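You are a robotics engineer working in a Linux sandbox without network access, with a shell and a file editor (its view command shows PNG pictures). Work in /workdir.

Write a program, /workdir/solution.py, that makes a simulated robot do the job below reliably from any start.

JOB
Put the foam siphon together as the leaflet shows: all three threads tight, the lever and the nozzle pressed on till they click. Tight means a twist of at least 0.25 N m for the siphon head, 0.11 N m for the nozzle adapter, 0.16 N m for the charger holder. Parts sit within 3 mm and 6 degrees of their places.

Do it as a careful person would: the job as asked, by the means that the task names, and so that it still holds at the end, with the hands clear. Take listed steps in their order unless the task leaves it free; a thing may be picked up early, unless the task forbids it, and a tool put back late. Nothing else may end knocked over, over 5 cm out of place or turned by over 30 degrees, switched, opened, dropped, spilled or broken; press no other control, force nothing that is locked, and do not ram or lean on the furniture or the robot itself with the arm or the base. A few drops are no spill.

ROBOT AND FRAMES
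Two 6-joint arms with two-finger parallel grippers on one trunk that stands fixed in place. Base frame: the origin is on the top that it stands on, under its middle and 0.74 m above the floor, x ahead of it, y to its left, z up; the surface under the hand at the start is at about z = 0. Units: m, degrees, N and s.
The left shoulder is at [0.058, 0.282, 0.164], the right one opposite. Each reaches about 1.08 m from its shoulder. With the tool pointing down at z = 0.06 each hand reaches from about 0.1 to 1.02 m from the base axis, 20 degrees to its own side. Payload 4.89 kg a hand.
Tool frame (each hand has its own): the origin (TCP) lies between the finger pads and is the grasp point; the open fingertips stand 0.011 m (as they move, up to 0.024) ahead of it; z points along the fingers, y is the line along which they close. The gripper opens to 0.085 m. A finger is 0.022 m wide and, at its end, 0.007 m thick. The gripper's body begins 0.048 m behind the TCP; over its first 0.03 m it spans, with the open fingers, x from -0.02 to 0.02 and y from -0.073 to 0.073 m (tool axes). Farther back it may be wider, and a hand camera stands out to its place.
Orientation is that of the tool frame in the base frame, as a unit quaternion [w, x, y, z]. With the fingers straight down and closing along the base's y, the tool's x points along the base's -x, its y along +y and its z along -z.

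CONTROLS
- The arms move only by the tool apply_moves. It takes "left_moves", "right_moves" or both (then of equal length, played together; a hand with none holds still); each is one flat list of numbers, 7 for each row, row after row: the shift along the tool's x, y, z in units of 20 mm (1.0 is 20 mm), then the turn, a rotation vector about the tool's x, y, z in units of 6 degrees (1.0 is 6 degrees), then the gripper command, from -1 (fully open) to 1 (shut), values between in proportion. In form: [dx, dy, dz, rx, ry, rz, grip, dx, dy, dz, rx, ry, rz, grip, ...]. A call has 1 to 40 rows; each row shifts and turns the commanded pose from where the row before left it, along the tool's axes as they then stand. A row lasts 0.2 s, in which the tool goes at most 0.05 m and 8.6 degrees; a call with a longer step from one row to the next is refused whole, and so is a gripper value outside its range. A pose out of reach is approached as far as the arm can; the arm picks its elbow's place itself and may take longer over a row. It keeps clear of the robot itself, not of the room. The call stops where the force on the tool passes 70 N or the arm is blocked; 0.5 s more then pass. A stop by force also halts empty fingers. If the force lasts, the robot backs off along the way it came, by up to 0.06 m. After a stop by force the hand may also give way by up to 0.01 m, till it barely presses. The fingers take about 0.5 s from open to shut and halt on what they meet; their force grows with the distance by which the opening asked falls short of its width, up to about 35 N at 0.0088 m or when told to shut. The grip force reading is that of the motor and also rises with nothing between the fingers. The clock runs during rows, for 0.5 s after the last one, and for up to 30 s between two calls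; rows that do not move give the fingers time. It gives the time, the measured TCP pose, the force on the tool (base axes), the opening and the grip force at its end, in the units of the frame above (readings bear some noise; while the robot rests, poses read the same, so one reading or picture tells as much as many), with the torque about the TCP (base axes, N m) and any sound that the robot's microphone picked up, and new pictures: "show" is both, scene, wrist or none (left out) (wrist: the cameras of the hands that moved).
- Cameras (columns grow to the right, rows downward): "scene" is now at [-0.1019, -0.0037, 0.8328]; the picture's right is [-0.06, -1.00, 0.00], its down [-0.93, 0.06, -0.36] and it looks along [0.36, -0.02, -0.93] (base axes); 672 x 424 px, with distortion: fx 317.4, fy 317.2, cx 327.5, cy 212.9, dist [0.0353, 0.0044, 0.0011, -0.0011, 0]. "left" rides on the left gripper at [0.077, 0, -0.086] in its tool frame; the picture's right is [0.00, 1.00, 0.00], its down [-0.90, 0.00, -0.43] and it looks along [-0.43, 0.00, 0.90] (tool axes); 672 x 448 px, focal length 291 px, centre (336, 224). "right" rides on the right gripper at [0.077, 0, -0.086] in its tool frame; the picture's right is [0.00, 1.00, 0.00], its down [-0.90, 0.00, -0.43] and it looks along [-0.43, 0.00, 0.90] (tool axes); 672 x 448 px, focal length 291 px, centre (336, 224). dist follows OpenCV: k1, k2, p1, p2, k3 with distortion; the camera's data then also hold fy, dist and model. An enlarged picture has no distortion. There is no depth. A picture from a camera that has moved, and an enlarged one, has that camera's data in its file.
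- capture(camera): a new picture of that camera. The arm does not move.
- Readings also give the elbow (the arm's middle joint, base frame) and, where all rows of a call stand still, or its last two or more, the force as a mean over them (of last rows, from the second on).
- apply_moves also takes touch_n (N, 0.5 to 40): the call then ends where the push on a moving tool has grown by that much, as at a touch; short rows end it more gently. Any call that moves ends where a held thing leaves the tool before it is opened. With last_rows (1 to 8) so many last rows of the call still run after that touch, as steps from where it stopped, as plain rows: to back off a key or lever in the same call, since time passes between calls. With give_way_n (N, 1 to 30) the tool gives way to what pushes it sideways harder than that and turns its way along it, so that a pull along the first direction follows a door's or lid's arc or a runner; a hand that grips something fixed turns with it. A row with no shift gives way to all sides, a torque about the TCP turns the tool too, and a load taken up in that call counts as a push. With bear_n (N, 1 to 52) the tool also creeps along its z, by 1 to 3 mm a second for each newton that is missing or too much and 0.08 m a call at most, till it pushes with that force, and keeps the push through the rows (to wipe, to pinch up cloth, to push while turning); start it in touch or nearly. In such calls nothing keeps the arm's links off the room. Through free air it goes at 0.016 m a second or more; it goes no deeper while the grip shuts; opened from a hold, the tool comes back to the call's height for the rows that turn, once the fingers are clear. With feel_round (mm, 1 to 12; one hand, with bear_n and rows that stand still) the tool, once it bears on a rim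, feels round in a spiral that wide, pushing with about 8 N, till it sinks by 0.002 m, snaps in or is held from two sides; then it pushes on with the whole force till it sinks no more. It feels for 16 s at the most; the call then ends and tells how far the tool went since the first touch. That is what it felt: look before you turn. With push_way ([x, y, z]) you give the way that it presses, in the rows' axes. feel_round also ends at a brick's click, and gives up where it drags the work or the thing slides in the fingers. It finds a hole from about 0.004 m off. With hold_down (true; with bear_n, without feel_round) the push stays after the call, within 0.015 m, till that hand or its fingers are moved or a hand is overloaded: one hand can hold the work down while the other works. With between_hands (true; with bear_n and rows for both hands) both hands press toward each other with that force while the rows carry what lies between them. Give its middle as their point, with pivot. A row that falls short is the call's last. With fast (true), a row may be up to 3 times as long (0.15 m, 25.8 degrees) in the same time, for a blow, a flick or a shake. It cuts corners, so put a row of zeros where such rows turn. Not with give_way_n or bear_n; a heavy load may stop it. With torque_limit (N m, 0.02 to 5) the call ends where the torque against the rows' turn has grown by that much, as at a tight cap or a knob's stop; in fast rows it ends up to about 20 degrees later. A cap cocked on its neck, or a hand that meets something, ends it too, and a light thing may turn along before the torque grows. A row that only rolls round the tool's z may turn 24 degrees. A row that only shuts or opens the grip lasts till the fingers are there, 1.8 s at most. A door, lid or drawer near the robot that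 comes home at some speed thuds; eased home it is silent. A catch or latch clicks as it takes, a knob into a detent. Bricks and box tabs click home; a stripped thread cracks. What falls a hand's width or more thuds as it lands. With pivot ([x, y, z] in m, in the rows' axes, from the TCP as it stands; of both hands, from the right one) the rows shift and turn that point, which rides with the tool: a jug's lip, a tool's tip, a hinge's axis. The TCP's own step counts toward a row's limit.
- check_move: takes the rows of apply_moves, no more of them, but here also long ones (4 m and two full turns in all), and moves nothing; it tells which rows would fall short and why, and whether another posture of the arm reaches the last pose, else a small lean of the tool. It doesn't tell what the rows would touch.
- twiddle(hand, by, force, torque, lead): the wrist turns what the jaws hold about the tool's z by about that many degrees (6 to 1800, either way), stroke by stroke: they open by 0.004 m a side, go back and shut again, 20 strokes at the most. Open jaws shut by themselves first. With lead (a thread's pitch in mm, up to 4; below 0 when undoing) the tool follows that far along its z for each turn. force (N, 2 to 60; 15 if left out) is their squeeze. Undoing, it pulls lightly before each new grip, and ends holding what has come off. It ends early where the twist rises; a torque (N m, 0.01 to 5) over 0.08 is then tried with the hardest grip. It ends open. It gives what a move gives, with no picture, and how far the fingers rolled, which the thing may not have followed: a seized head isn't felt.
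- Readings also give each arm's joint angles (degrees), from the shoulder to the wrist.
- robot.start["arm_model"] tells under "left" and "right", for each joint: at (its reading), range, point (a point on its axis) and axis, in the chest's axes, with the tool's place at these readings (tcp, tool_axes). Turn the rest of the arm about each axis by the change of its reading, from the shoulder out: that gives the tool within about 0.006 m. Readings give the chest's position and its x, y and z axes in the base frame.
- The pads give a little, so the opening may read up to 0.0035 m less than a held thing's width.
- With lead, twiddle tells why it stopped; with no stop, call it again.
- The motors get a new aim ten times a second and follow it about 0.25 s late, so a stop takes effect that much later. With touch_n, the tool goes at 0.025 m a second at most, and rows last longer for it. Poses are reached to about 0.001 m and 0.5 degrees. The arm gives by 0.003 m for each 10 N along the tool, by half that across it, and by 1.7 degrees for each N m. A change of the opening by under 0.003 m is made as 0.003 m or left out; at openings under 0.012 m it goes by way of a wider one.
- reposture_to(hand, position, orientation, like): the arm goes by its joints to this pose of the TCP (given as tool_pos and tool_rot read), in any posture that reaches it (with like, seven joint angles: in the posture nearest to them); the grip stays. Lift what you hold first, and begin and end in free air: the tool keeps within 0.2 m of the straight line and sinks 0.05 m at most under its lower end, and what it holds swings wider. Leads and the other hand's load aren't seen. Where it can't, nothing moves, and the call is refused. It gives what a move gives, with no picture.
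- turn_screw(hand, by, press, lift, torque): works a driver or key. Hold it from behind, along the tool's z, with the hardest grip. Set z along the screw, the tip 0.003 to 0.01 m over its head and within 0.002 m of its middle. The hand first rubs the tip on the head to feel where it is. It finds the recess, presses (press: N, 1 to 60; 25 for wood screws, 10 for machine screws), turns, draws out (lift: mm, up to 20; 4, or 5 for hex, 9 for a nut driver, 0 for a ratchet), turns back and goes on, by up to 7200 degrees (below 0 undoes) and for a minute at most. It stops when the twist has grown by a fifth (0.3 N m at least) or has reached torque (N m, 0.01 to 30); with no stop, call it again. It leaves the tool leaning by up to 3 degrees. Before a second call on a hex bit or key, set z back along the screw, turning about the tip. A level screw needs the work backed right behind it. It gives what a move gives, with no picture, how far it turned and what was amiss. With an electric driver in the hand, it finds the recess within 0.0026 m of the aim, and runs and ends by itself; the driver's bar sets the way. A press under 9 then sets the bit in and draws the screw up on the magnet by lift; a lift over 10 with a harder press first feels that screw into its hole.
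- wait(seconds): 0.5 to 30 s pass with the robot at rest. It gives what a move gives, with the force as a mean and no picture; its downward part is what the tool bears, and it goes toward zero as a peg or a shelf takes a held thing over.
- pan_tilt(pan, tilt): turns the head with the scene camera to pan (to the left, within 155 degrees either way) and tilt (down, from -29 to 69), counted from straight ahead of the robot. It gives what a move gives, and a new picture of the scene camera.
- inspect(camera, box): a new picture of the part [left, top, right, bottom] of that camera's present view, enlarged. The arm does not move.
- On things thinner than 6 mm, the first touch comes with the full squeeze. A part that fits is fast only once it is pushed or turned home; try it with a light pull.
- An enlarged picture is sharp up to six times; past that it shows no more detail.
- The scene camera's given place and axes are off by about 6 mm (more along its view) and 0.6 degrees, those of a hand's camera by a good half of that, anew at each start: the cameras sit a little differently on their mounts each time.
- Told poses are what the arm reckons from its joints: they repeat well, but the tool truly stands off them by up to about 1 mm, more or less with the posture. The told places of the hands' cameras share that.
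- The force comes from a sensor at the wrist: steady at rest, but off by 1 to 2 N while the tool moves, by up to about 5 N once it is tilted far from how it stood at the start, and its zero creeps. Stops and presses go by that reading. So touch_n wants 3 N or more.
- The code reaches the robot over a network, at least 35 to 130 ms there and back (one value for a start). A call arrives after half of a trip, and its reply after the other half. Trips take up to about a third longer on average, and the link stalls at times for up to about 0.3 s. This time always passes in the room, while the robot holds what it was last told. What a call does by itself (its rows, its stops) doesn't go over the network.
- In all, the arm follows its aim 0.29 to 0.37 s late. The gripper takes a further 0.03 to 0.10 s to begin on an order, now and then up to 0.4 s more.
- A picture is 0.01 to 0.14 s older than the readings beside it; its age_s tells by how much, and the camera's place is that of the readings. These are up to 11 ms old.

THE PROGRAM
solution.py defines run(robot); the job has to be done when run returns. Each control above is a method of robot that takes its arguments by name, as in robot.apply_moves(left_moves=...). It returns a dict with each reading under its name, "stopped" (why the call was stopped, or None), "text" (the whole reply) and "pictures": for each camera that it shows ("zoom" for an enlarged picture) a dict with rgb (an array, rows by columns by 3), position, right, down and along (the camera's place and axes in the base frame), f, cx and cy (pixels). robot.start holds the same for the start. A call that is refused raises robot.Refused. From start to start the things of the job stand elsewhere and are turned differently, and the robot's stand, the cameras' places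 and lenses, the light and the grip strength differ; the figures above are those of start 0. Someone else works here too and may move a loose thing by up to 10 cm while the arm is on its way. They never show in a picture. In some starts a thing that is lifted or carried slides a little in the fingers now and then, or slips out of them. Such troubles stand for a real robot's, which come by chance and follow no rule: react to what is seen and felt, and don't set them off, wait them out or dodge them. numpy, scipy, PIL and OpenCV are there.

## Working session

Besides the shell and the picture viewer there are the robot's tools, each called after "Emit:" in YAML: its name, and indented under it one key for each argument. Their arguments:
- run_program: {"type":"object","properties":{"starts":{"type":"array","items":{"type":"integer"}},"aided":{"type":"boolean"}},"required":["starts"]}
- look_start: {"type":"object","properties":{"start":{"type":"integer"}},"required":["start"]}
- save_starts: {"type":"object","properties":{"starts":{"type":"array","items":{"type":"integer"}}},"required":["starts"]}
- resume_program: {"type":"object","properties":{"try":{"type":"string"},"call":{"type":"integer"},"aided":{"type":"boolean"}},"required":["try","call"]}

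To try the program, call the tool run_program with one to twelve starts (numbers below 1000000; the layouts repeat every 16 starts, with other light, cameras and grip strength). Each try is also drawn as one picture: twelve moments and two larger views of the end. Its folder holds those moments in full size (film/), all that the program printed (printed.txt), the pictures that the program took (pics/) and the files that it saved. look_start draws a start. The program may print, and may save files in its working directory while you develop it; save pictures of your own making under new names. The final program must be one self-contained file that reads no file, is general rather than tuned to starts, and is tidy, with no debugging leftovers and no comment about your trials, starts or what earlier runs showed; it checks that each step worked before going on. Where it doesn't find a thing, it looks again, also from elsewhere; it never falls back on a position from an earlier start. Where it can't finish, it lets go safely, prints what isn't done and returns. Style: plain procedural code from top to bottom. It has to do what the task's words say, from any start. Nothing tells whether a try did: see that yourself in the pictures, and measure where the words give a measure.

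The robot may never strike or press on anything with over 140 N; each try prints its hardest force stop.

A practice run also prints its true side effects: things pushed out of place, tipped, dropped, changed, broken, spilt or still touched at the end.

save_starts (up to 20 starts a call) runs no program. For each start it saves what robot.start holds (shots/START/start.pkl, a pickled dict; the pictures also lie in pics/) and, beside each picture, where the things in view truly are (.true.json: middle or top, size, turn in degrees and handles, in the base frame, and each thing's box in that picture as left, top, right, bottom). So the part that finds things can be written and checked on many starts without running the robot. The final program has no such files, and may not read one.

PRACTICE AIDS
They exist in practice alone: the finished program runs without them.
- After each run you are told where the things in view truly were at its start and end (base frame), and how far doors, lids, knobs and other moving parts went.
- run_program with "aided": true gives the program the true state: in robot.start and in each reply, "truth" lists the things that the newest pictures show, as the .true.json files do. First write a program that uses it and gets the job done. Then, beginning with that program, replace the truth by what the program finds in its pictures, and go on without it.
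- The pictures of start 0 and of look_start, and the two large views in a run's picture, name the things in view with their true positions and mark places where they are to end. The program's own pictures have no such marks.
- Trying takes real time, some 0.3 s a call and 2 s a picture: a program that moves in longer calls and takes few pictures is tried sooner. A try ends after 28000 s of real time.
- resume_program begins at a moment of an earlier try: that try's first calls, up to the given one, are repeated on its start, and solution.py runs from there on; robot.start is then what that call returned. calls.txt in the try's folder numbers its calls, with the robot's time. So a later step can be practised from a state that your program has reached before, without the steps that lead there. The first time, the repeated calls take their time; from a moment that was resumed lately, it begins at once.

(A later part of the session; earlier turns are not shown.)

```bash
cd /workdir; cat dev/p5_look.py dev/p6_find.py
```

```text
# ---------------------------------------------------------------- looking

def look(hand, box=None):
    """A new view from a hand's camera, enlarged to a box of its picture if one is given."""
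    if box is None:
        return make_view(hand, W.robot.capture(camera=hand)["pictures"][hand])
    return make_view(hand, W.robot.inspect(camera=hand, box=[int(edge) for edge in box])["pictures"]["zoom"])


def pad_views(hand):
    """Enlarged views of the open finger pads, as seen in the tool frame."""
    views = [look(hand, box) for box in ((130, 250, 310, 410), (362, 250, 542, 410))]
    for view in views:
        view.tool = np.eye(4)
    return views


def true_camera(hand, views):
    """Find how the camera sits on its mount from where it sees the pads. Tells whether they showed clearly."""
    W.mount[hand] = W.told_mount[hand]
    guesses = [search(PADS, shift(0, 0, z), views, grid(0.001, 0.013, 0.013, 0.001), 0.001)[0] for z in np.arange(-0.015, 0.016, 0.003)]
    fits = [fit(PADS, guess, views, (0.005, 0.005, 0.005, 1, 1, 1), (0.001, 0.0005, 0.00025, 0.00015), None, 0.0005) for guess in guesses]
    pads, agreement = max(fits, key=lambda result: result[1])
    W.mount[hand] = inverse(pads) @ W.told_mount[hand]
    return agreement


# Tints as shares of red and green, how far they may be off, and brightness relative to the table.
TINTS = {"red": (0.70, 0.15, 0.22, 0.08, 1.4), "blue": (0.14, 0.32, 0.07, 0.7, 1.4), "navy": (0.13, 0.28, 0.08, 0.25, 0.7),
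         "green": (0.21, 0.53, 0.12, 0.25, 1.5), "gold": (0.50, 0.39, 0.11, 0.15, 1.8), "black": (0.31, 0.32, 0.09, 0, 0.3),
         "dark": (0.33, 0.33, 0.09, 0, 0.62), "white": (0.34, 0.335, 0.04, 1.3, 9), "shiny": (0.34, 0.33, 0.08, 0, 9)}
TABLE_STEP = 0.003
TABLE = np.dstack(np.meshgrid(np.arange(-0.06, 0.6, TABLE_STEP), np.arange(-0.62, 0.6, TABLE_STEP), 0.0))


def balls_of(names):
    return np.vstack([np.zeros((0, 4))] + [moved(W.pose[name], SHAPES[name].balls) for name in names if name in W.pose])


def paint_box(image, view, pose, box, value):
    corners = project(view, apply(pose, list(itertools.product(*box.T))))
    cv2.fillConvexPoly(image, cv2.convexHull(np.clip(corners, -5000, 5000).astype(np.int32)), value)


def free_map(view, blockers):
    """Where a picture shows neither the robot nor these balls."""
    free = np.ones(view.rgb.shape[:2], np.float32)
    for box in hand_boxes(view.opening)[:-1]:
        paint_box(free, view, view.tool, box + [[-0.001], [0.001]], 0)
    balls = np.vstack([view.robot, blockers])
    depths = apply(inverse(camera_of(view)), balls[:, :3])[:, 2]
    balls, depths = balls[depths > 0.05], depths[depths > 0.05]
    for pixel, radius in zip(project(view, balls[:, :3]).astype(int).tolist(), view.f * balls[:, 3] / depths):
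        cv2.circle(free, pixel, int(1.15 * radius + 1), 0, -1)
    return free


def tint_map(view, tint):
    """Where a picture has a tint that is not just that of a rack."""
    racks = tuple(rack for rack in ("black rack", "white rack") if rack in W.pose)
    if (tint, racks) not in view.edges:
        rgb = cv2.GaussianBlur(view.rgb.astype(np.float32), (0, 0), 0.6) / W.table_colour[view.hand] + np.float32(0.03)
        light = rgb.mean(2)
        red, green, off, darkest, brightest = TINTS[tint]
        found = np.hypot(rgb[..., 0] / 3 / light - red, rgb[..., 1] / 3 / light - green) < off
        found &= (light > darkest) & (light < brightest)
        kernel = np.ones((2 * int(view.f / 200) + 3,) * 2, np.uint8)
        if tint == "shiny":
            glints, streaks = (cv2.morphologyEx(light, way, kernel) for way in (cv2.MORPH_TOPHAT, cv2.MORPH_BLACKHAT))
            found &= (glints > 0.09) | (streaks > 0.12) | (light > 1.9) | (rgb[..., 0] > 1.13 * rgb[..., 2])
        for rack in racks:
            plate = np.zeros(light.shape, np.uint8)
            paint_box(plate, view, W.pose[rack], SHAPES[rack].solids[0].box * 1.02, 1)
            if plate.any():
                ratio = light / np.median(light[plate > 0])
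                found &= (plate == 0) | (ratio > 1.3 if rack == "black rack" else np.abs(ratio - 0.98) > 0.09)
        found = found.astype(np.float32)
        view.edges[tint, racks] = cv2.morphologyEx(found, cv2.MORPH_CLOSE, kernel, iterations=2) if tint == "shiny" else found
    return view.edges[tint, racks]


def likely_places(name, views):
    """Places on the table where the views agree on a patch of a thing's tint and size, the best first."""
    shape = SHAPES[name]
    cells = TABLE + (0, 0, shape.height)
    blockers = balls_of(set(W.pose) - {name})
    tinted, seen = 0, 0.7
    for view in views:
        pixels = project(view, cells)
        free = sample(free_map(view, blockers[blockers[:, 2] > 0.008] + (0, 0, 0, 0.003)), pixels) * in_frame(view, pixels)
        tinted, seen = tinted + free * sample(tint_map(view, shape.tint), pixels), seen + free
    width = max(0.2 * min(shape.size, 0.06 if name in PARTS else 0.2) / TABLE_STEP, 1)
    patch = cv2.GaussianBlur(tinted / seen, (0, 0), width) - cv2.GaussianBlur(tinted / seen, (0, 0), 3 * width)
    peaks = (patch == cv2.dilate(patch, np.ones((2 * int(2 * width) + 1,) * 2))) & (patch > 0.3 * patch.max())
    places = np.c_[cells[peaks], patch[peaks]][np.argsort(-patch[peaks])]
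    taken = np.vstack([blockers, MAST] + [(*shoulder(hand)[:2], 0.02, 0.09) for hand in HANDS])
    taken = taken[(taken[:, 2] > 0.008) & ((taken[:, 2] < 0.05) | (taken[:, 0] > 0.4))]
    return places[(cdist(places[:, :2], taken[:, :2]) - taken[:, 3]).min(1) > (name != "gasket") * 0.11 - 0.1]


def support_height(point):
    """The height of the table, or of the rack's plate, under a point."""
    for rack in {"black rack", "white rack"} & set(W.pose):
        plate = SHAPES[rack].solids[0].box[1]
        if np.all(np.abs(apply(inverse(W.pose[rack]), point)[:2]) < plate[:2]):
            return plate[2]
    return 0.0


def set_down(name, pose):
    """The pose raised or lowered till the thing touches what is under it."""
    under = support_height(middle_of(name, pose))
    if name == "gasket" and "black rack" in W.pose and abs(pose[2, 2]) > 0.98:
        pedestal = W.pose["black rack"] @ SHAPES["black rack"].solids[3].pose
        under = 0.02 if np.linalg.norm(pedestal[:2, 3] - pose[:2, 3]) < 0.016 else under
    return raised(pose, under - apply(pose, SHAPES[name].corners)[:, 2].min())


def settled(name, pose):
    """A measured pose made exact, if it is all but one in which the thing rests."""
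    middle = middle_of(name, pose)
    for rest in SHAPES[name].rests:
        up = pose[:3, :3] @ rest[2, :3]
        if angle(up, UP) < 3.5:
            level = set_down(name, shift(*middle) @ twist(np.r_[0, 0, 0, np.cross(up, UP)]) @ shift(*-middle) @ pose)
            return level if abs(middle_of(name, level)[2] - middle[2]) < 0.003 else pose
    return pose


def resting_poses(name, place, rest):
    """The poses in which a thing may rest on one of its sides at a place."""
    shape = SHAPES[name]
    round_on_end = len(shape.solids) == 1 and shape.solids[0].profile is not None and abs(rest[2, 2]) > 0.99
    yaws = [0] if round_on_end else np.arange(0, 360, 15 if name in PARTS else 6)
    return [set_down(name, shift(*place) @ turn("z", yaw) @ rest @ shift(*-shape.middle)) for yaw in yaws]


def middle_of(name, pose=None):
    return apply(W.pose[name] if pose is None else pose, SHAPES[name].middle)


def clearest(views, point, blockers, count):
    """The views that show a point from nearest by."""
    def shows(view):
        eye, to_tool = camera_of(view)[:3, 3], inverse(view.tool)
        return (in_frame(view, project(view, point), 15)
                and not behind_balls(np.vstack([blockers, view.robot]), point[None], eye)[0]
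                and not behind_boxes(hand_boxes(view.opening)[:-1], apply(to_tool, point[None]), apply(to_tool, eye))[0])
    return sorted(filter(shows, views), key=lambda view: np.linalg.norm(camera_of(view)[:3, 3] - point) / view.f)[:count]


def tint_share(name, pose, views):
    """How much of a thing at this pose would have its tint."""
    points = moved(pose, SHAPES[name].balls)[None, :, :3]
    return np.mean([sample(tint_map(view, SHAPES[name].tint), project(view, points)).mean() for view in views])


def poses_at(name, place, views, rests, reach):
    """The poses near a place in which a thing matches the views best, each with its merit."""
    shape, blockers = SHAPES[name], balls_of(set(PARTS) - {name})
    views = clearest(views, place, blockers, 5 if name in PARTS else 8)
    if len(views) < 1 + (name in PARTS):
        return []
    step = reach / 8
    found = [search(shape, pose, views, grid(step, reach, reach), step, blockers, shape.tint)
             for rest in rests for pose in resting_poses(name, place, rest)]
    fits = []
    for pose, _ in sorted(found, key=lambda guess: -guess[1])[:6]:
        pose, _ = search(shape, pose, views, grid(0.002, 0.004, 0.004, 0.008 if name in PARTS else 0), 0.002, blockers, shape.tint)
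        spread = (0.004, 0.004, 0.004, 8, 8, 8) if name in PARTS else (0.01, 0.01, 0.0002, 0.1, 0.1, 5)
        pose, agreement = fit(shape, pose, views, spread, (0.004, 0.003, 0.002, 0.0015), blockers, shape.size / 25)
        fits.append((pose, agreement * min(1, 1.25 * tint_share(name, pose, views))))
    return sorted(fits, key=lambda result: -result[1])


def find_leaflet(views):
    """The leaflet stands beyond the parts and faces the robot."""
    shape, blockers = SHAPES["leaflet"], np.zeros((0, 4))
    views = [view for view in views if camera_of(view)[0, 3] > 0.24]
    found = [search(shape, shift(0.58, y, 0) @ turn("z", yaw), views, grid(0.006, 0.09, 0.06), 0.006, blockers)
             for y in np.arange(-0.24, 0.37, 0.12) for yaw in range(-120, -59, 3)]
    fits = [fit(shape, pose, views, (0.01, 0.01, 0.0002, 0.1, 0.1, 3), (0.008, 0.005, 0.003), blockers, 0.008)
            for pose, _ in sorted(found, key=lambda guess: -guess[1])[:4]]
    return max(fits, key=lambda result: result[1])


# ---------------------------------------------------------------- finding things

# Where the left hand looks over the table from (x, y, yaw, pitch); the right hand mirrors it.
LOOKOUTS = ((0.33, 0.10, 0, 0), (0.36, -0.10, -90, 0), (0.30, -0.30, -90, 0), (0.20, -0.12, -180, 0),
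            (0.22, -0.20, -135, -20), (0.36, 0.06, -180, 0))


def lookouts(hand):
    """Bring a hand to each of its lookouts in turn, with the other arm out of the way."""
    park(OTHER[hand])
    for x, y, yaw, pitch in LOOKOUTS:
        pose = shift(x, SIDE[hand] * y, travel_height()) @ turn("z", SIDE[hand] * yaw) @ turn("y", -pitch) @ DOWN
        if reached(hand, pose):
            yield pose


def candidates(name, views, rests):
    """Poses that a thing may have by these views, the likeliest first."""
    reach = 0.024 if name in ("gasket", "bottle") else 0.016 if name in PARTS else 0.04
    found = []
    for place in likely_places(name, views)[:4]:
        best = poses_at(name, place[:3], views, rests, reach)[:1]
        found += [(merit + 0.5 * place[3], pose) for pose, merit in best]
        if best and best[0][1] > 0.6:
            break
    return [pose for _, pose in sorted(found, key=lambda result: -result[0])]


def survey():
    """Set both cameras true and find all that stands on the table."""
    for hand in HANDS:
        straight(hand, raised(W.tool[hand], max(0.01, 0.36 - W.tool[hand][2, 3])))
    park("left" if W.tool["left"][1, 3] + W.tool["right"][1, 3] > 0 else "right")
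    views = []
    for hand in HANDS:
        own, pads = [], []
        for _ in lookouts(hand):
            own.append(look(hand))
            pads += pad_views(hand) if len(own) in (2, 4) else []
        true_camera(hand, pads)
        W.table_colour[hand] = np.median([view.rgb[:270:4, ::4] for view in own], (0, 1, 2)).astype(np.float32)
        views += own
    W.pose["leaflet"], _ = find_leaflet(views)
    for name in ("blue rack", "black rack", "white rack", "bottle", "gasket", "nozzle", "charger", "holder", "head",
                 "sieve", "lever", "valve", "adapter"):
        for pose in candidates(name, views, SHAPES[name].rests[:3 if name == "lever" else 1])[:1]:
            W.pose[name] = pose
            if name == "blue rack":
                W.pose["soda gun"] = shift(*pose[:3, 3]) @ turn("z", -90)


def zoom(hand, balls, margin):
    """An enlarged view of these balls and a margin round them."""
    lens = W.lens[hand]
    local = apply(inverse(W.tool[hand] @ W.mount[hand]), balls[:, :3])
    pixels = (lens["cx"], lens["cy"]) + lens["f"] * local[:, :2] / local[:, 2:]
    widths = lens["f"] * (balls[:, 3:] + margin) / local[:, 2:]
    frame = np.array(lens["rgb"].shape[1::-1])
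    low, high = np.clip((pixels - widths).min(0), 0, frame), np.clip((pixels + widths).max(0), 0, frame)
    half = frame * np.clip(((high - low) / frame).max(), 1 / 6, 1) / 2
    middle = np.clip((low + high) / 2, half, frame - half)
    return look(hand, (*(middle - half), *(middle + half)))


def by_effort(hand, poses):
    """The poses that an arm reaches, the nearest to its posture first."""
    postures = [(joints_for(hand, pose), pose) for pose in poses]
    efforts = [(np.abs(q - W.q[hand]) @ (1, 1, 1, 1, 1, 0.4), pose) for q, pose in postures if q is not None]
    return [pose for _, pose in sorted(efforts, key=lambda item: item[0])]


def view_from(hand, target, distance, tilts, earlier=(), apart=45):
    """Bring a camera to where it sees the target's balls freely, and from another side than in the earlier views."""
    point = target[:, :3].mean(0)
    aim = apply(W.mount[hand], distance * unit(np.array([0, -0.16, 1])))
    balls, load = obstacles(hand), load_of(hand)
    blockers = balls[(cdist(balls[:, :3], target[:, :3]) - target[:, 3]).min(1) > 0.001]
    poses = by_effort(hand, [shift(*point) @ turn("z", yaw) @ turn("x", roll) @ turn("y", -tilt) @ DOWN @ shift(*-aim)
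                             for yaw in range(0, 360, 20) for roll in (0, 25, -25) for tilt in tilts])
    for most_hidden, least_apart in ((0.02, apart), (0.25, 0.6 * apart), (0.5, 0.4 * apart)):
        for pose in poses:
            eye = (pose @ W.mount[hand])[:3, 3]
            if (all(angle(eye - point, camera_of(view)[:3, 3] - point) >= least_apart for view in earlier)
                    and behind_balls(blockers, target[:, :3], eye).mean() < most_hidden
                    and room(hand, pose, W.opening[hand], balls, load) > 0.015 and reached(hand, pose)):
                return
    raise Trouble(f"the {hand} hand finds no place to look from")


def close_views(hand, target, margin, tilts=(0, 15, 30), count=2):
    """Enlarged views of the target's balls from different sides."""
    views = []
    for _ in range(count):
        view_from(hand, target, 0.17, tilts, views)
        views.append(zoom(hand, target, margin))
    return views


FINE = (0.002, 0.0012, 0.0007, 0.0004, 0.0003)
NOTHING = np.zeros((0, 4))


def seen_closely(hand, name):
    """Measure a part from two sides, where it is thought to be. Tells whether it is there."""
    shape, blockers = SHAPES[name], balls_of(set(W.pose) - {name})
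    views = close_views(hand, balls_of([name]), 0.02)
    guesses = [pose for pose, _ in poses_at(name, middle_of(name), views, shape.rests, 0.01)]
    guesses.append(search(shape, W.pose[name], views, grid(0.002, 0.008, 0.008, 0.008), 0.002, blockers)[0])
    fits = [fit(shape, pose, views, (0.003, 0.003, 0.003, 8, 8, 8), (0.003, *FINE[:3]), blockers) for pose in guesses]
    pose, agreement = max(fits, key=lambda result: result[1])
    if agreement > 0.45:
        W.pose[name] = settled(name, pose)
    note("close", name, np.round(sorted(a for _, a in fits)[::-1], 2), views=views)  #D
    return agreement > 0.45


def hunt(name):
    """Look over the whole table for a lost thing, from ever more places. Gives the poses that it may have."""
    views, tried = [], []
    last_seen = W.pose[name][1, 3] if name in W.pose else 0
    for hand in sorted(HANDS, key=lambda hand: SIDE[hand] * last_seen):
        views += [look(hand) for _ in lookouts(hand)]
        for pose in candidates(name, views, SHAPES[name].rests)[:2 if hand == views[0].hand else 4]:
            if all(np.linalg.norm(middle_of(name, pose) - place) > 0.005 for place in tried):
                tried.append(middle_of(name, pose))
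                yield hand, pose
```

```bash
cd /workdir; cat dev/p7_grasp.py; cat dev/dbg.py dev/t1.py dev/off.py
```

```text
# ---------------------------------------------------------------- picking up and handing over

def pinch(frame, width, past, flat=True):
    """A place for the fingers: they close on a width (mm) along the frame's y and reach this far past its origin."""
    return SimpleNamespace(frame=frame, width=width / 1000, past=past / 1000, spins=range(0, 360, 180 if flat else 10))


def round_pinch(height, width, past):
    return pinch(shift(0, 0, height / 1000), width, past, False)


def end_pinch(length, past):
    return pinch(shift(0, 0, length / 2000) @ ON_SIDE, length, past)


# A part is put in by its first pinch, from above. From any other, it is handed over to the one before.
PINCHES = {
    "sieve": [round_pinch(33, 30, 5), round_pinch(6, 32, 8)],
    "gasket": [round_pinch(2.5, 44.2, 12.5)],
    "head": [round_pinch(28, 58, 12), round_pinch(0, 58, 5)],
    "valve": [round_pinch(20, 12.2, 4.5), round_pinch(1, 7, 4)],
    "adapter": [round_pinch(20, 20.8, 6), round_pinch(3, 20.8, 7)],
    "lever": [pinch(shift(0, -0.005, 0.01) @ turn("z", 90), 16, 6),
              pinch(SHAPES["lever"].solids[1].pose @ shift(0, -0.034, 0) @ turn("y", 90) @ turn("z", 90), 4.2, 6.5),
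              pinch(shift(0, 0, 0.008) @ turn("z", 90), 16, 5)],
    "charger": [round_pinch(50, 17.8, 10), round_pinch(24, 17.8, 7)],
    "holder": [round_pinch(50, 30, 10), round_pinch(20, 30, 10)],
    "nozzle": [round_pinch(26, 15.6, 8), round_pinch(4, 15.6, 6)]}
# A part that lies too near something tall for that is first moved away, by any of those pinches or from end to end.
END_PINCHES = {"valve": [end_pinch(24, 4)], "adapter": [end_pinch(36, 7)], "lever": [end_pinch(16, 6)],
               "charger": [end_pinch(65, 6)], "holder": [end_pinch(60, 10)], "nozzle": [end_pinch(42, 6)]}
MOVE_ONLY = -1
FINGER_ROOM = 0.011
BACK = shift(0, 0, -0.06)


def grasps(place, level):
    """The poses of the tool, in a part's frame, for a pinch."""
    leans = range(-180, 180, 15) if level else (0, 15, -15, 30, -30)
    rolls = (0, 10, -10) if level == MOVE_ONLY and len(place.spins) == 2 else (0,)
    return [place.frame @ turn("z", spin) @ turn("y", lean) @ turn("x", roll) @ DOWN
            @ shift(0, 0, place.past - fingertip(place.width)) for lean in leans for spin in place.spins for roll in rolls]


def hand_edges(opening):
    """Points along the edges of a hand's boxes, as balls."""
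    shares = np.array([np.roll((share, a, b), k) for share in np.linspace(0, 1, 8)
                       for a, b, k in itertools.product((0, 1), (0, 1), range(3))])
    boxes = hand_boxes(opening)
    points = (boxes[:, :1] + shares * (boxes[:, 1:] - boxes[:, :1])).reshape(-1, 3)
    return np.c_[points, np.zeros(len(points))]


def next_grasps(name, level, grasp):
    """How the other hand can take over a part that is held by a grasp at this level, the roomiest ways first."""
    giving, taking = PINCHES[name][level], PINCHES[name][level - 1]
    held = np.vstack([moved(grasp, hand_edges(giving.width + FINGER_ROOM)), SHAPES[name].balls - (0, 0, 0, 0.001)])
    boxes, found = hand_boxes(taking.width + FINGER_ROOM), []
    for other in grasps(taking, level - 1):
        if 55 < angle(grasp[:3, 2], other[:3, 2]) < 140:
            gap = min(gap_to_boxes(boxes, other @ shift(0, 0, -back), held).min() for back in (0, 0.015))
            lean = min(angle(other[:3, 2], side * taking.frame[:3, 2]) for side in (1, -1))
            found += [(min(gap, 0.005) - 0.0001 * lean, other)] if gap > 0.002 else []
    return [other for _, other in sorted(found, key=lambda item: -item[0])]


def above_support(tool, width, gap=0.0015):
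    """The pose drawn back along the fingers, if need be, till their tips clear the table or the rack."""
    reach = (width + FINGER_ROOM) / 2 + 0.005
    tips = apply(tool, list(itertools.product((-0.011, 0.011), (-reach, reach), [fingertip(width)])))
    lacking = max(support_height(tip) + gap - tip[2] for tip in tips)
    return tool @ shift(0, 0, max(lacking, 0) / tool[2, 2])


def ways_to_pick(name):
    """Hand, level, pinch and grasp for each way to pick a part up as it lies, the best first."""
    pose = W.pose[name]
    own = moved(pose, SHAPES[name].balls) - (0, 0, 0, 0.003)
    balls = {hand: np.vstack([obstacles(hand, [name], PARKED), own]) for hand in HANDS}
    for level, places in [(level, [place]) for level, place in enumerate(PINCHES[name])] \
            + [(MOVE_ONLY, PINCHES[name] + END_PINCHES.get(name, []))]:
        ways = []
        for place, grasp in ((place, grasp) for place in places for grasp in grasps(place, level)):
            tool = pose @ grasp
            lean = angle(tool[:3, 2], -UP)
            if lean > 48 or abs(tool[2, 1]) > (0.4 if level == 0 else 0.2):
                continue
            tool = above_support(tool, place.width)
            drawn_back = miss(tool, pose @ grasp)[0]
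            for hand in HANDS if drawn_back < place.past + 0.0002 * lean - 0.0005 else ():
                gap = min(room(hand, tool @ way, place.width + FINGER_ROOM, balls[hand]) for way in (np.eye(4), BACK))
                if gap > 0.001:
                    q = joints_for(hand, tool)
                    cost = lean + 3000 * drawn_back - 8000 * min(gap, 0.004) + 0.03 * abs(q[5]) + 0.1 * abs(q[2] - 95)
                    ways.append((cost + 0.02 * np.abs(q - W.q[hand])[0], hand, place, inverse(pose) @ tool))
        for _, hand, place, grasp in sorted(ways, key=lambda way: way[0]):
            if level < 1 or next_grasps(name, level, grasp):
                yield hand, level, place, grasp


def joined(poses):
    """One shape made of several parts at these poses."""
    return shape(*[SimpleNamespace(**{**vars(solid), "pose": pose @ solid.pose})
                   for name, pose in poses.items() for solid in SHAPES[name].solids])


def check_load(hand):
    """See that the load is still in the fingers, and follow it if it has slid."""
    name = W.held[hand]
    pads = shift(0, 0, fingertip(W.opening[hand]) - 0.005)
    load = joined({name: inverse(pads) @ W.grip[hand]})
    view = zoom(hand, moved(W.tool[hand] @ pads, load.balls), 0.012)
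    frame = view.tool @ pads
    pose, agreement = fit(load, frame, [view], (0.0002, 0.0003, 0.0002, 0.3, 0.3, 0.3), FINE[1:], NOTHING, 0.0008)
    slides = grid(0.001, 0.01, 0, 0.012) @ frame[:3, :3].T
    guesses = sorted((search(load, frame @ turn("y", tilt), [view], slides, 0.001, NOTHING) for tilt in range(-40, 41, 8)),
                     key=lambda guess: -guess[1])
    fits = [fit(load, guess, [view], (0.003, 0.0005, 0.003, 4 if name == "gasket" else 0.5, 5, 0.5), FINE, NOTHING, 0.0008)
            for guess in [frame] + [guess for guess, _ in guesses[:3]]]
    slid = max(fits, key=lambda result: result[1])
    note("load", name, round(agreement, 2), round(slid[1], 2), mm(inverse(frame) @ slid[0]), views=[view])  #D
    if slid[1] > agreement + 0.12:
        pose, agreement = slid
    if agreement < 0.3 or W.opening[hand] < 0.002:
        W.held[hand], W.pose[name] = None, set_down(name, W.pose[name])
        raise Trouble(f"the {name} has left the fingers")
    W.grip[hand] = inverse(view.tool) @ pose @ inverse(pads) @ W.grip[hand]
    W.pose[name] = W.tool[hand] @ W.grip[hand]


def squeeze_lightly(hand, width):
    """Close the fingers just so far that they hold a soft ring, which would twist out of a firm grip."""
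    asked = width - 0.0011
    for _ in range(6):
        force = set_fingers(hand, asked)[hand + "_gripper_force"]
        note("light", asked, force, W.opening[hand])  #D
        if 0.8 < force < 2.8 or W.opening[hand] < width - 0.004:
            return
        asked += np.clip((force - 1.7) / 5000, -0.0003, 0.001)
        set_fingers(hand, width + 0.004)


def close_on(hand, name, place):
    """Shut the fingers on a part, which centres it between them."""
    if name == "gasket":
        squeeze_lightly(hand, place.width)
    else:
        set_fingers(hand, 0)
    if not -0.004 < W.opening[hand] - place.width < 0.003:
        raise Trouble(f"the fingers closed to {W.opening[hand]:.3f} m on the {name}")
    grip = inverse(W.tool[hand]) @ W.pose[name]
    W.held[hand], W.grip[hand] = name, shift(0, -(grip @ place.frame)[1, 3], 0) @ grip


def let_go(hand, width=FINGER_ROOM):
    """Open the fingers a little and draw the hand back."""
    W.held[hand] = None
    set_fingers(hand, min(W.opening[hand] + width, FULL_OPENING))
    straight(hand, W.tool[hand] @ BACK)


def reach_in(hand, goal, distance=0.03):
    """Go along the fingers to a pose, the last of the way ready to stop at a touch."""
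    straight(hand, goal @ shift(0, 0, -distance))
    straight(hand, goal, touch_n=5)
    if miss(W.tool[hand], goal)[0] > 0.002:
        straight(hand, W.tool[hand] @ BACK)
        raise Trouble(f"the {hand} hand met something on its way in")


def pick(hand, name, place, grasp):
    set_fingers(hand, place.width + FINGER_ROOM)
    travel(hand, W.pose[name] @ grasp @ BACK)
    frame = shift(*middle_of(name))
    pose, agreement = fit(joined({name: inverse(frame) @ W.pose[name]}), frame, [zoom(hand, balls_of([name]), 0.01)],
                          (0.0015, 0.0015, 0.0001, 0.1, 0.1, 2), FINE, balls_of(set(W.pose) - {name}))
    note("hover", name, round(agreement, 2), mm(inverse(frame) @ pose), views=[D.last])  #D
    if agreement < 0.33:
        raise Trouble(f"the {name} is no longer where it was")
    W.pose[name] = pose @ inverse(frame) @ W.pose[name]
    reach_in(hand, W.pose[name] @ grasp)
    close_on(hand, name, place)
    straight(hand, W.tool[hand] @ BACK, 0.04)
    check_load(hand)


def ways_to_meet(giver, grasp, opening):
    """Poses for the giver's tool at which the other hand can take its load by this grasp, the lowest first."""
    taker, name = OTHER[giver], W.held[giver]
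    giving = inverse(W.grip[giver])
    frame = shift(*SHAPES[name].middle)
    frame[:3, 1], frame[:3, 2] = unit(giving[:3, 2] - grasp[:3, 2]), -unit(giving[:3, 2] + grasp[:3, 2])
    frame[:3, 0] = np.cross(frame[:3, 1], frame[:3, 2])
    for height in np.linspace(0.1, 0.4, 500):
        x, y, yaw, lean, tip = W.dice.uniform(-1, 1, 5) * (0.11, 0.22, 50, 35, 15) + (0.33, 0, 90 + 90 * SIDE[giver], 0, 0)
        pose = shift(x, y, height) @ turn("z", yaw) @ turn("y", lean) @ turn("x", tip) @ inverse(frame)
        tools = {giver: pose @ giving, taker: pose @ grasp}
        q = {hand: [joints_for(hand, tools[hand] @ way) for way in (np.eye(4), BACK)] for hand in HANDS}
        if all(a is not None and b is not None and np.abs(a - b).max() < 20 for a, b in q.values()):
            if all(clearance(hand, q[hand][1], opening, obstacles(hand, [name], q[OTHER[hand]][0])) > 0.003
                   and clearance(hand, q[hand][0], opening, obstacles(hand, [name], PARKED)) > 0.02 for hand in HANDS):
                yield tools[giver]


def meet(giver, level):
    """Bring the giver's load in front of the other hand. Gives the grasp by which that can take it."""
    taker, name = OTHER[giver], W.held[giver]
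    for grasp in next_grasps(name, level, inverse(W.grip[giver]))[:24:2]:
        for tool in itertools.islice(ways_to_meet(giver, grasp, W.asked[taker]), 2):
            if reached(giver, tool) and reached(taker, W.pose[name] @ grasp @ BACK):
                return grasp
    raise Trouble(f"no way to hand the {name} over")


def hand_over(giver, level):
    taker, name = OTHER[giver], W.held[giver]
    place = PINCHES[name][level - 1]
    set_fingers(taker, place.width + FINGER_ROOM)
    grasp = meet(giver, level)
    views = [zoom(hand, balls_of([name]), 0.01) for hand in (taker, giver)]
    pose, agreement = fit(SHAPES[name], W.pose[name], views, (0.003, 0.003, 0.003, 4, 4, 4), (0.003, 0.002, 0.0012), NOTHING)
    note("meet", name, round(agreement, 2), mm(inverse(W.pose[name]) @ pose), views=views)  #D
    if agreement < 0.55 or miss(pose, W.pose[name])[0] > 0.004:
        raise Trouble(f"the {name} has slid in the fingers")
    pose, _ = fit(SHAPES[name], pose, views[:1], (0.0004, 0.0004, 0.0004, 0.1, 0.1, 0.1), FINE[1:], NOTHING)
    W.grip[giver] = inverse(W.tool[giver]) @ pose
    reach_in(taker, pose @ grasp, 0.035)
    close_on(taker, name, place)
    let_go(giver)
    check_load(taker)


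def lay_down(hand):
    """Put the load on the table, where there is the most room."""
    name, grasp = W.held[hand], inverse(W.grip[hand])
    rest = min(SHAPES[name].rests, key=lambda rest: (rest @ grasp)[2, 2])
    things = np.vstack([MAST, balls_of(set(W.pose) - {name})])
    spots = grid(0.02, 0.14, 0.32) + (0.3, 0, 0)
    free = (cdist(spots[:, :2], things[:, :2]) - things[:, 3] - 0.08 * (things[:, 2] > 0.06)).min(1)
    for spot in spots[np.argsort(-np.minimum(free, 0.06) + 0.1 * np.abs(spots - (0.3, 0, 0)).sum(1))[:20]]:
        poses = [set_down(name, shift(*spot) @ turn("z", yaw) @ rest @ shift(*-SHAPES[name].middle)) for yaw in range(0, 360, 30)]
        for tool in by_effort(hand, [above_support(pose @ grasp, W.opening[hand], 0.0005) for pose in poses]):
            if room(hand, tool, W.opening[hand] + FINGER_ROOM, obstacles(hand)) > 0.003 and reached(hand, tool @ BACK):
                straight(hand, tool @ shift(0, 0, -0.02))
                straight(hand, tool, 0.002, touch_n=4)
                let_go(hand)
                return
    raise Trouble(f"no room to lay the {name} down")


def locate(name):
    """Find out just how a part lies, hunting for it if it isn't where it was."""
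    if name in W.pose:
        hand = next(ways_to_pick(name), ("left" if W.pose[name][1, 3] > 0 else "right",))[0]
        park(OTHER[hand])
        set_fingers(hand, FULL_OPENING)
        if seen_closely(hand, name):
            return
    for hand, W.pose[name] in hunt(name):
        if seen_closely(hand, name):
            return
    W.pose.pop(name, None)
    raise Trouble(f"the {name} is nowhere to be seen")


def fetch(name):
    """Get a part into one hand by its first pinch. Gives that hand."""
    for _ in range(3):
        locate(name)
        hand, level, place, grasp = next(ways_to_pick(name), (None,) * 4)
        if hand is None:
            raise Trouble(f"no way to take hold of the {name}")
        note("way", hand, level, round(angle((W.pose[name] @ grasp)[:3, 2], -UP)), round(place.width * 1000))  #D
        park(OTHER[hand])
        pick(hand, name, place, grasp)
        if level == MOVE_ONLY:
            lay_down(hand)
            continue
        for level in range(level, 0, -1):
            hand_over(hand, level)
            hand = OTHER[hand]
        return hand
    raise Trouble(f"the {name} can't be got into a fit grip")


# ---- development harness
import pickle, time, os, traceback
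np.set_printoptions(precision=4, suppress=True, linewidth=200)
NAMES={'bottle':'siphon bottle','sieve':'infusion sieve','gasket':'head gasket','head':'siphon head','valve':'piston valve','adapter':'nozzle adapter','charger':'gas charger','holder':'charger holder','nozzle':'foam nozzle','lever':'siphon lever','black rack':'sieve rack','white rack':'charger rack','blue rack':'valve rack','leaflet':'siphon leaflet'}
D=SimpleNamespace(n=0,truth={},views=[],t0=time.time(),last=None,log=None,part='',hist=[])
class Proxy:
    def __init__(s,r): s.r=r; s.start=r.start; s.Refused=r.Refused
    def __getattr__(s,k):
        f=getattr(s.r,k)
        def g(**a):
            D.n+=1; r=f(**a)
            for t in r.get('truth',[]) or []:
                old=D.truth.get(t['name']); D.truth[t['name']]=dict(t,call=D.n)
                n=[x for x in NAMES if NAMES[x]==t['name']]
                if old and n and n[0]!=D.part and np.linalg.norm(np.subtract(old['centre'],t['centre']))>.006: log('MOVED',n[0],old['centre'],old['call'],t['centre'],t['tilt'])
            if 'heard' in r: log('HEARD',r['heard'])
            if r.get('stopped') and 'as was asked' not in r['stopped'] and 'amount asked' not in r['stopped']: log('STOP',r['stopped'][:150])
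            return r
        return g
def log(*a):
    if D.log is None: D.log=open('log.txt','a',buffering=1)
    print(f"[{D.n} {getattr(W,'reply',{}).get('clock',0):.0f}s]",*a,file=D.log)
def mm(p): return (untwist(p)*[1e3,1e3,1e3,57.3,57.3,57.3]).round(1)
def tr(n):
    t=D.truth.get(NAMES[n])
    return f"{n}:-" if t is None else f"T@{t['call']}{(np.array(t['centre'])*1000).round().astype(int)} yaw{t['yaw']:.0f} tilt{t['tilt']}"
def me(n): return f"{(middle_of(n)*1000).round(1)} yaw{heading(W.pose[n][:3,0]):.0f} tilt{angle(W.pose[n][:3,2],UP):.0f}"
def extra(r=None):
    r=r or W.reply
    return ' | '.join(l for l in r['text'].split('\n') if not l.startswith(('left_','right_','chest','head pan','clock','left joints','right joints')))[:300]
def note(*a,views=None,quiet=False,save=False):
    if quiet: return
    if a[0]=='start': D.part=a[1]
    n=a[1] if len(a)>1 and isinstance(a[1],str) and a[1] in NAMES else ('head' if 'head' in W.built else 'bottle') if a[0]=='siphon' else None
    log(*a,*([me(n),tr(n)] if n in W.pose and views else []))
    if views: D.views.append((D.n,a[:2],dict(W.pose),list(W.built),dict(W.mount),[SimpleNamespace(**{**vars(v),'edges':{}}) for v in views]))
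    if save: keep(a[1])
def keep(tag):
    take_in(W.robot.wait(seconds=0.5))
    pickle.dump((D.n,D.truth,{k:v for k,v in vars(W).items() if k not in('robot','reply')}),open(f'state_{tag}.pkl','wb')); log('saved',tag,'real',round(time.time()-D.t0))
def restore(robot,path):
    W.heard,W.holder='',None
    D.n,D.truth,w=pickle.load(open(path,'rb')); vars(W).update(w); W.robot=Proxy(robot); take_in(robot.start)
_zoom,_attempt,_run=zoom,attempt,run
def zoom(*a):
    D.last=_zoom(*a); return D.last
def attempt(step,*a):
    try: step(*a)
    except Trouble as e:
        log('TROUBLE',step.__name__,e); print(f'[{D.n}]',e); return False
    return True
def truth_here(h,*names):
    zoom(h,moved(W.tool[h],np.array([[0,0,.02,.04]])),.01); log(*[tr(n) for n in names])
def run(robot):
    try: run1(robot) if 'run1' in globals() else _run(Proxy(robot))
    except BaseException: log(traceback.format_exc()); raise
    finally:
        for *_,vs in D.views:
            for v in vs: v.rgb=cv2.imencode('.jpg',v.rgb,[1,95])[1]
        pickle.dump(D.views,open('views.pkl','wb')); print('calls',D.n,'real',round(time.time()-D.t0))
def run1(robot):
    restore(robot,'/workdir/runs/035_start0/state_holder.pkl')
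    for n in ('nozzle',): W.pose[n]=settled(n,W.pose[n])
    for n in ('black rack','white rack'): W.pose[n]=set_down(n,W.pose[n]) if 0 else W.pose[n]
    move_siphon(shift(*W.pose['head'][:3,3])@turn('z',-5)@shift(*-W.pose['head'][:3,3]))
    print(attempt(add_part,'nozzle',False)); clear_hands()
import pickle,sys,glob,time,os
os.chdir('/workdir'); sys.path.insert(0,'dev')
from mont import mont
for f in sorted(glob.glob('dev/p[0-9]*.py')): exec(compile(open(f).read(),f,'exec'))
np.set_printoptions(precision=4,suppress=True,linewidth=160)
def fake(start=0):
    s=pickle.load(open(f'shots/{start}/start.pkl','rb')); begin(SimpleNamespace(start=s))
def mkview(h,T,p,opening=0.085):
    W.tool[h]=T; W.opening[h]=opening; return make_view(h,p)
def load_survey(d):
    o,t=pickle.load(open(d+'/out.pkl','rb')); fake()
    return [mkview(h,T,p) for h,T,p in o if h in HANDS],[mkview(h[:-1],T,p) for h,T,p in o if h not in HANDS],t
def draw(view,shape,pose,spacing=0.0007,blockers=None,gamma=0.8,im=None,up=1,col=None):
    if im is None:
        im=(255*(view.rgb[:,:,::-1]/255)**gamma).astype('uint8').copy()
        if up!=1: im=cv2.resize(im,None,fx=up,fy=up,interpolation=cv2.INTER_CUBIC)
    P,T,w=outline(shape,pose,view,spacing,blockers)
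    for u,k in zip((project(view,apply(pose,P))+.5)*up-.5,w): cv2.circle(im,tuple((u*16).astype(int)),12,col or ((0,0,255) if k>.6 else (0,255,0)),-1,cv2.LINE_AA,4)
    return im
def mm(p): return (untwist(p)*[1e3,1e3,1e3,57.3,57.3,57.3]).round(2)
NAMES={'bottle':'siphon bottle','sieve':'infusion sieve','gasket':'head gasket','head':'siphon head','valve':'piston valve','adapter':'nozzle adapter','charger':'gas charger','holder':'charger holder','nozzle':'foam nozzle','lever':'siphon lever','black rack':'sieve rack','white rack':'charger rack','blue rack':'valve rack','leaflet':'siphon leaflet'}
def survey_of(k):
    d=glob.glob(f'runs/00[89]_start{k}')[0]; V,pads,t=pickle.load(open(d+'/out.pkl','rb')); fake(k)
    for v in V:
        W.q=v.q; w=make_view(v.hand,dict(position=v.told[:3,3],right=v.told[:3,0],down=v.told[:3,1],along=v.told[:3,2],rgb=v.rgb,f=v.f,cx=v.middle[0]+.5,cy=v.middle[1]+.5))
        v.tool,v.robot=w.tool,w.robot
    c=f'/tmp/mountc{k}.pkl'
    if not os.path.exists(c):
        for h in HANDS:
            for v in pads[h]: v.tool=np.eye(4)
            print('cal',k,h,round(true_camera(h,pads[h]),2),mm(inverse(W.told_mount[h])@W.mount[h]))
        pickle.dump(W.mount,open(c,'wb'))
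    W.mount=pickle.load(open(c,'rb')); W.q={h:PARKED for h in HANDS}; W.tool={h:link_frames(h,PARKED)[-1] for h in HANDS}
    return V,{n:t[v] for n,v in NAMES.items() if v in t}
def layout(k):
    fake(k); W.pose,W.mount,W.table_colour,t=pickle.load(open(f'dev/cache/layout{k}.pkl','rb'))
    W.q={h:PARKED.copy() for h in HANDS}; W.tool={h:link_frames(h,PARKED)[-1] for h in HANDS}
    return t
```

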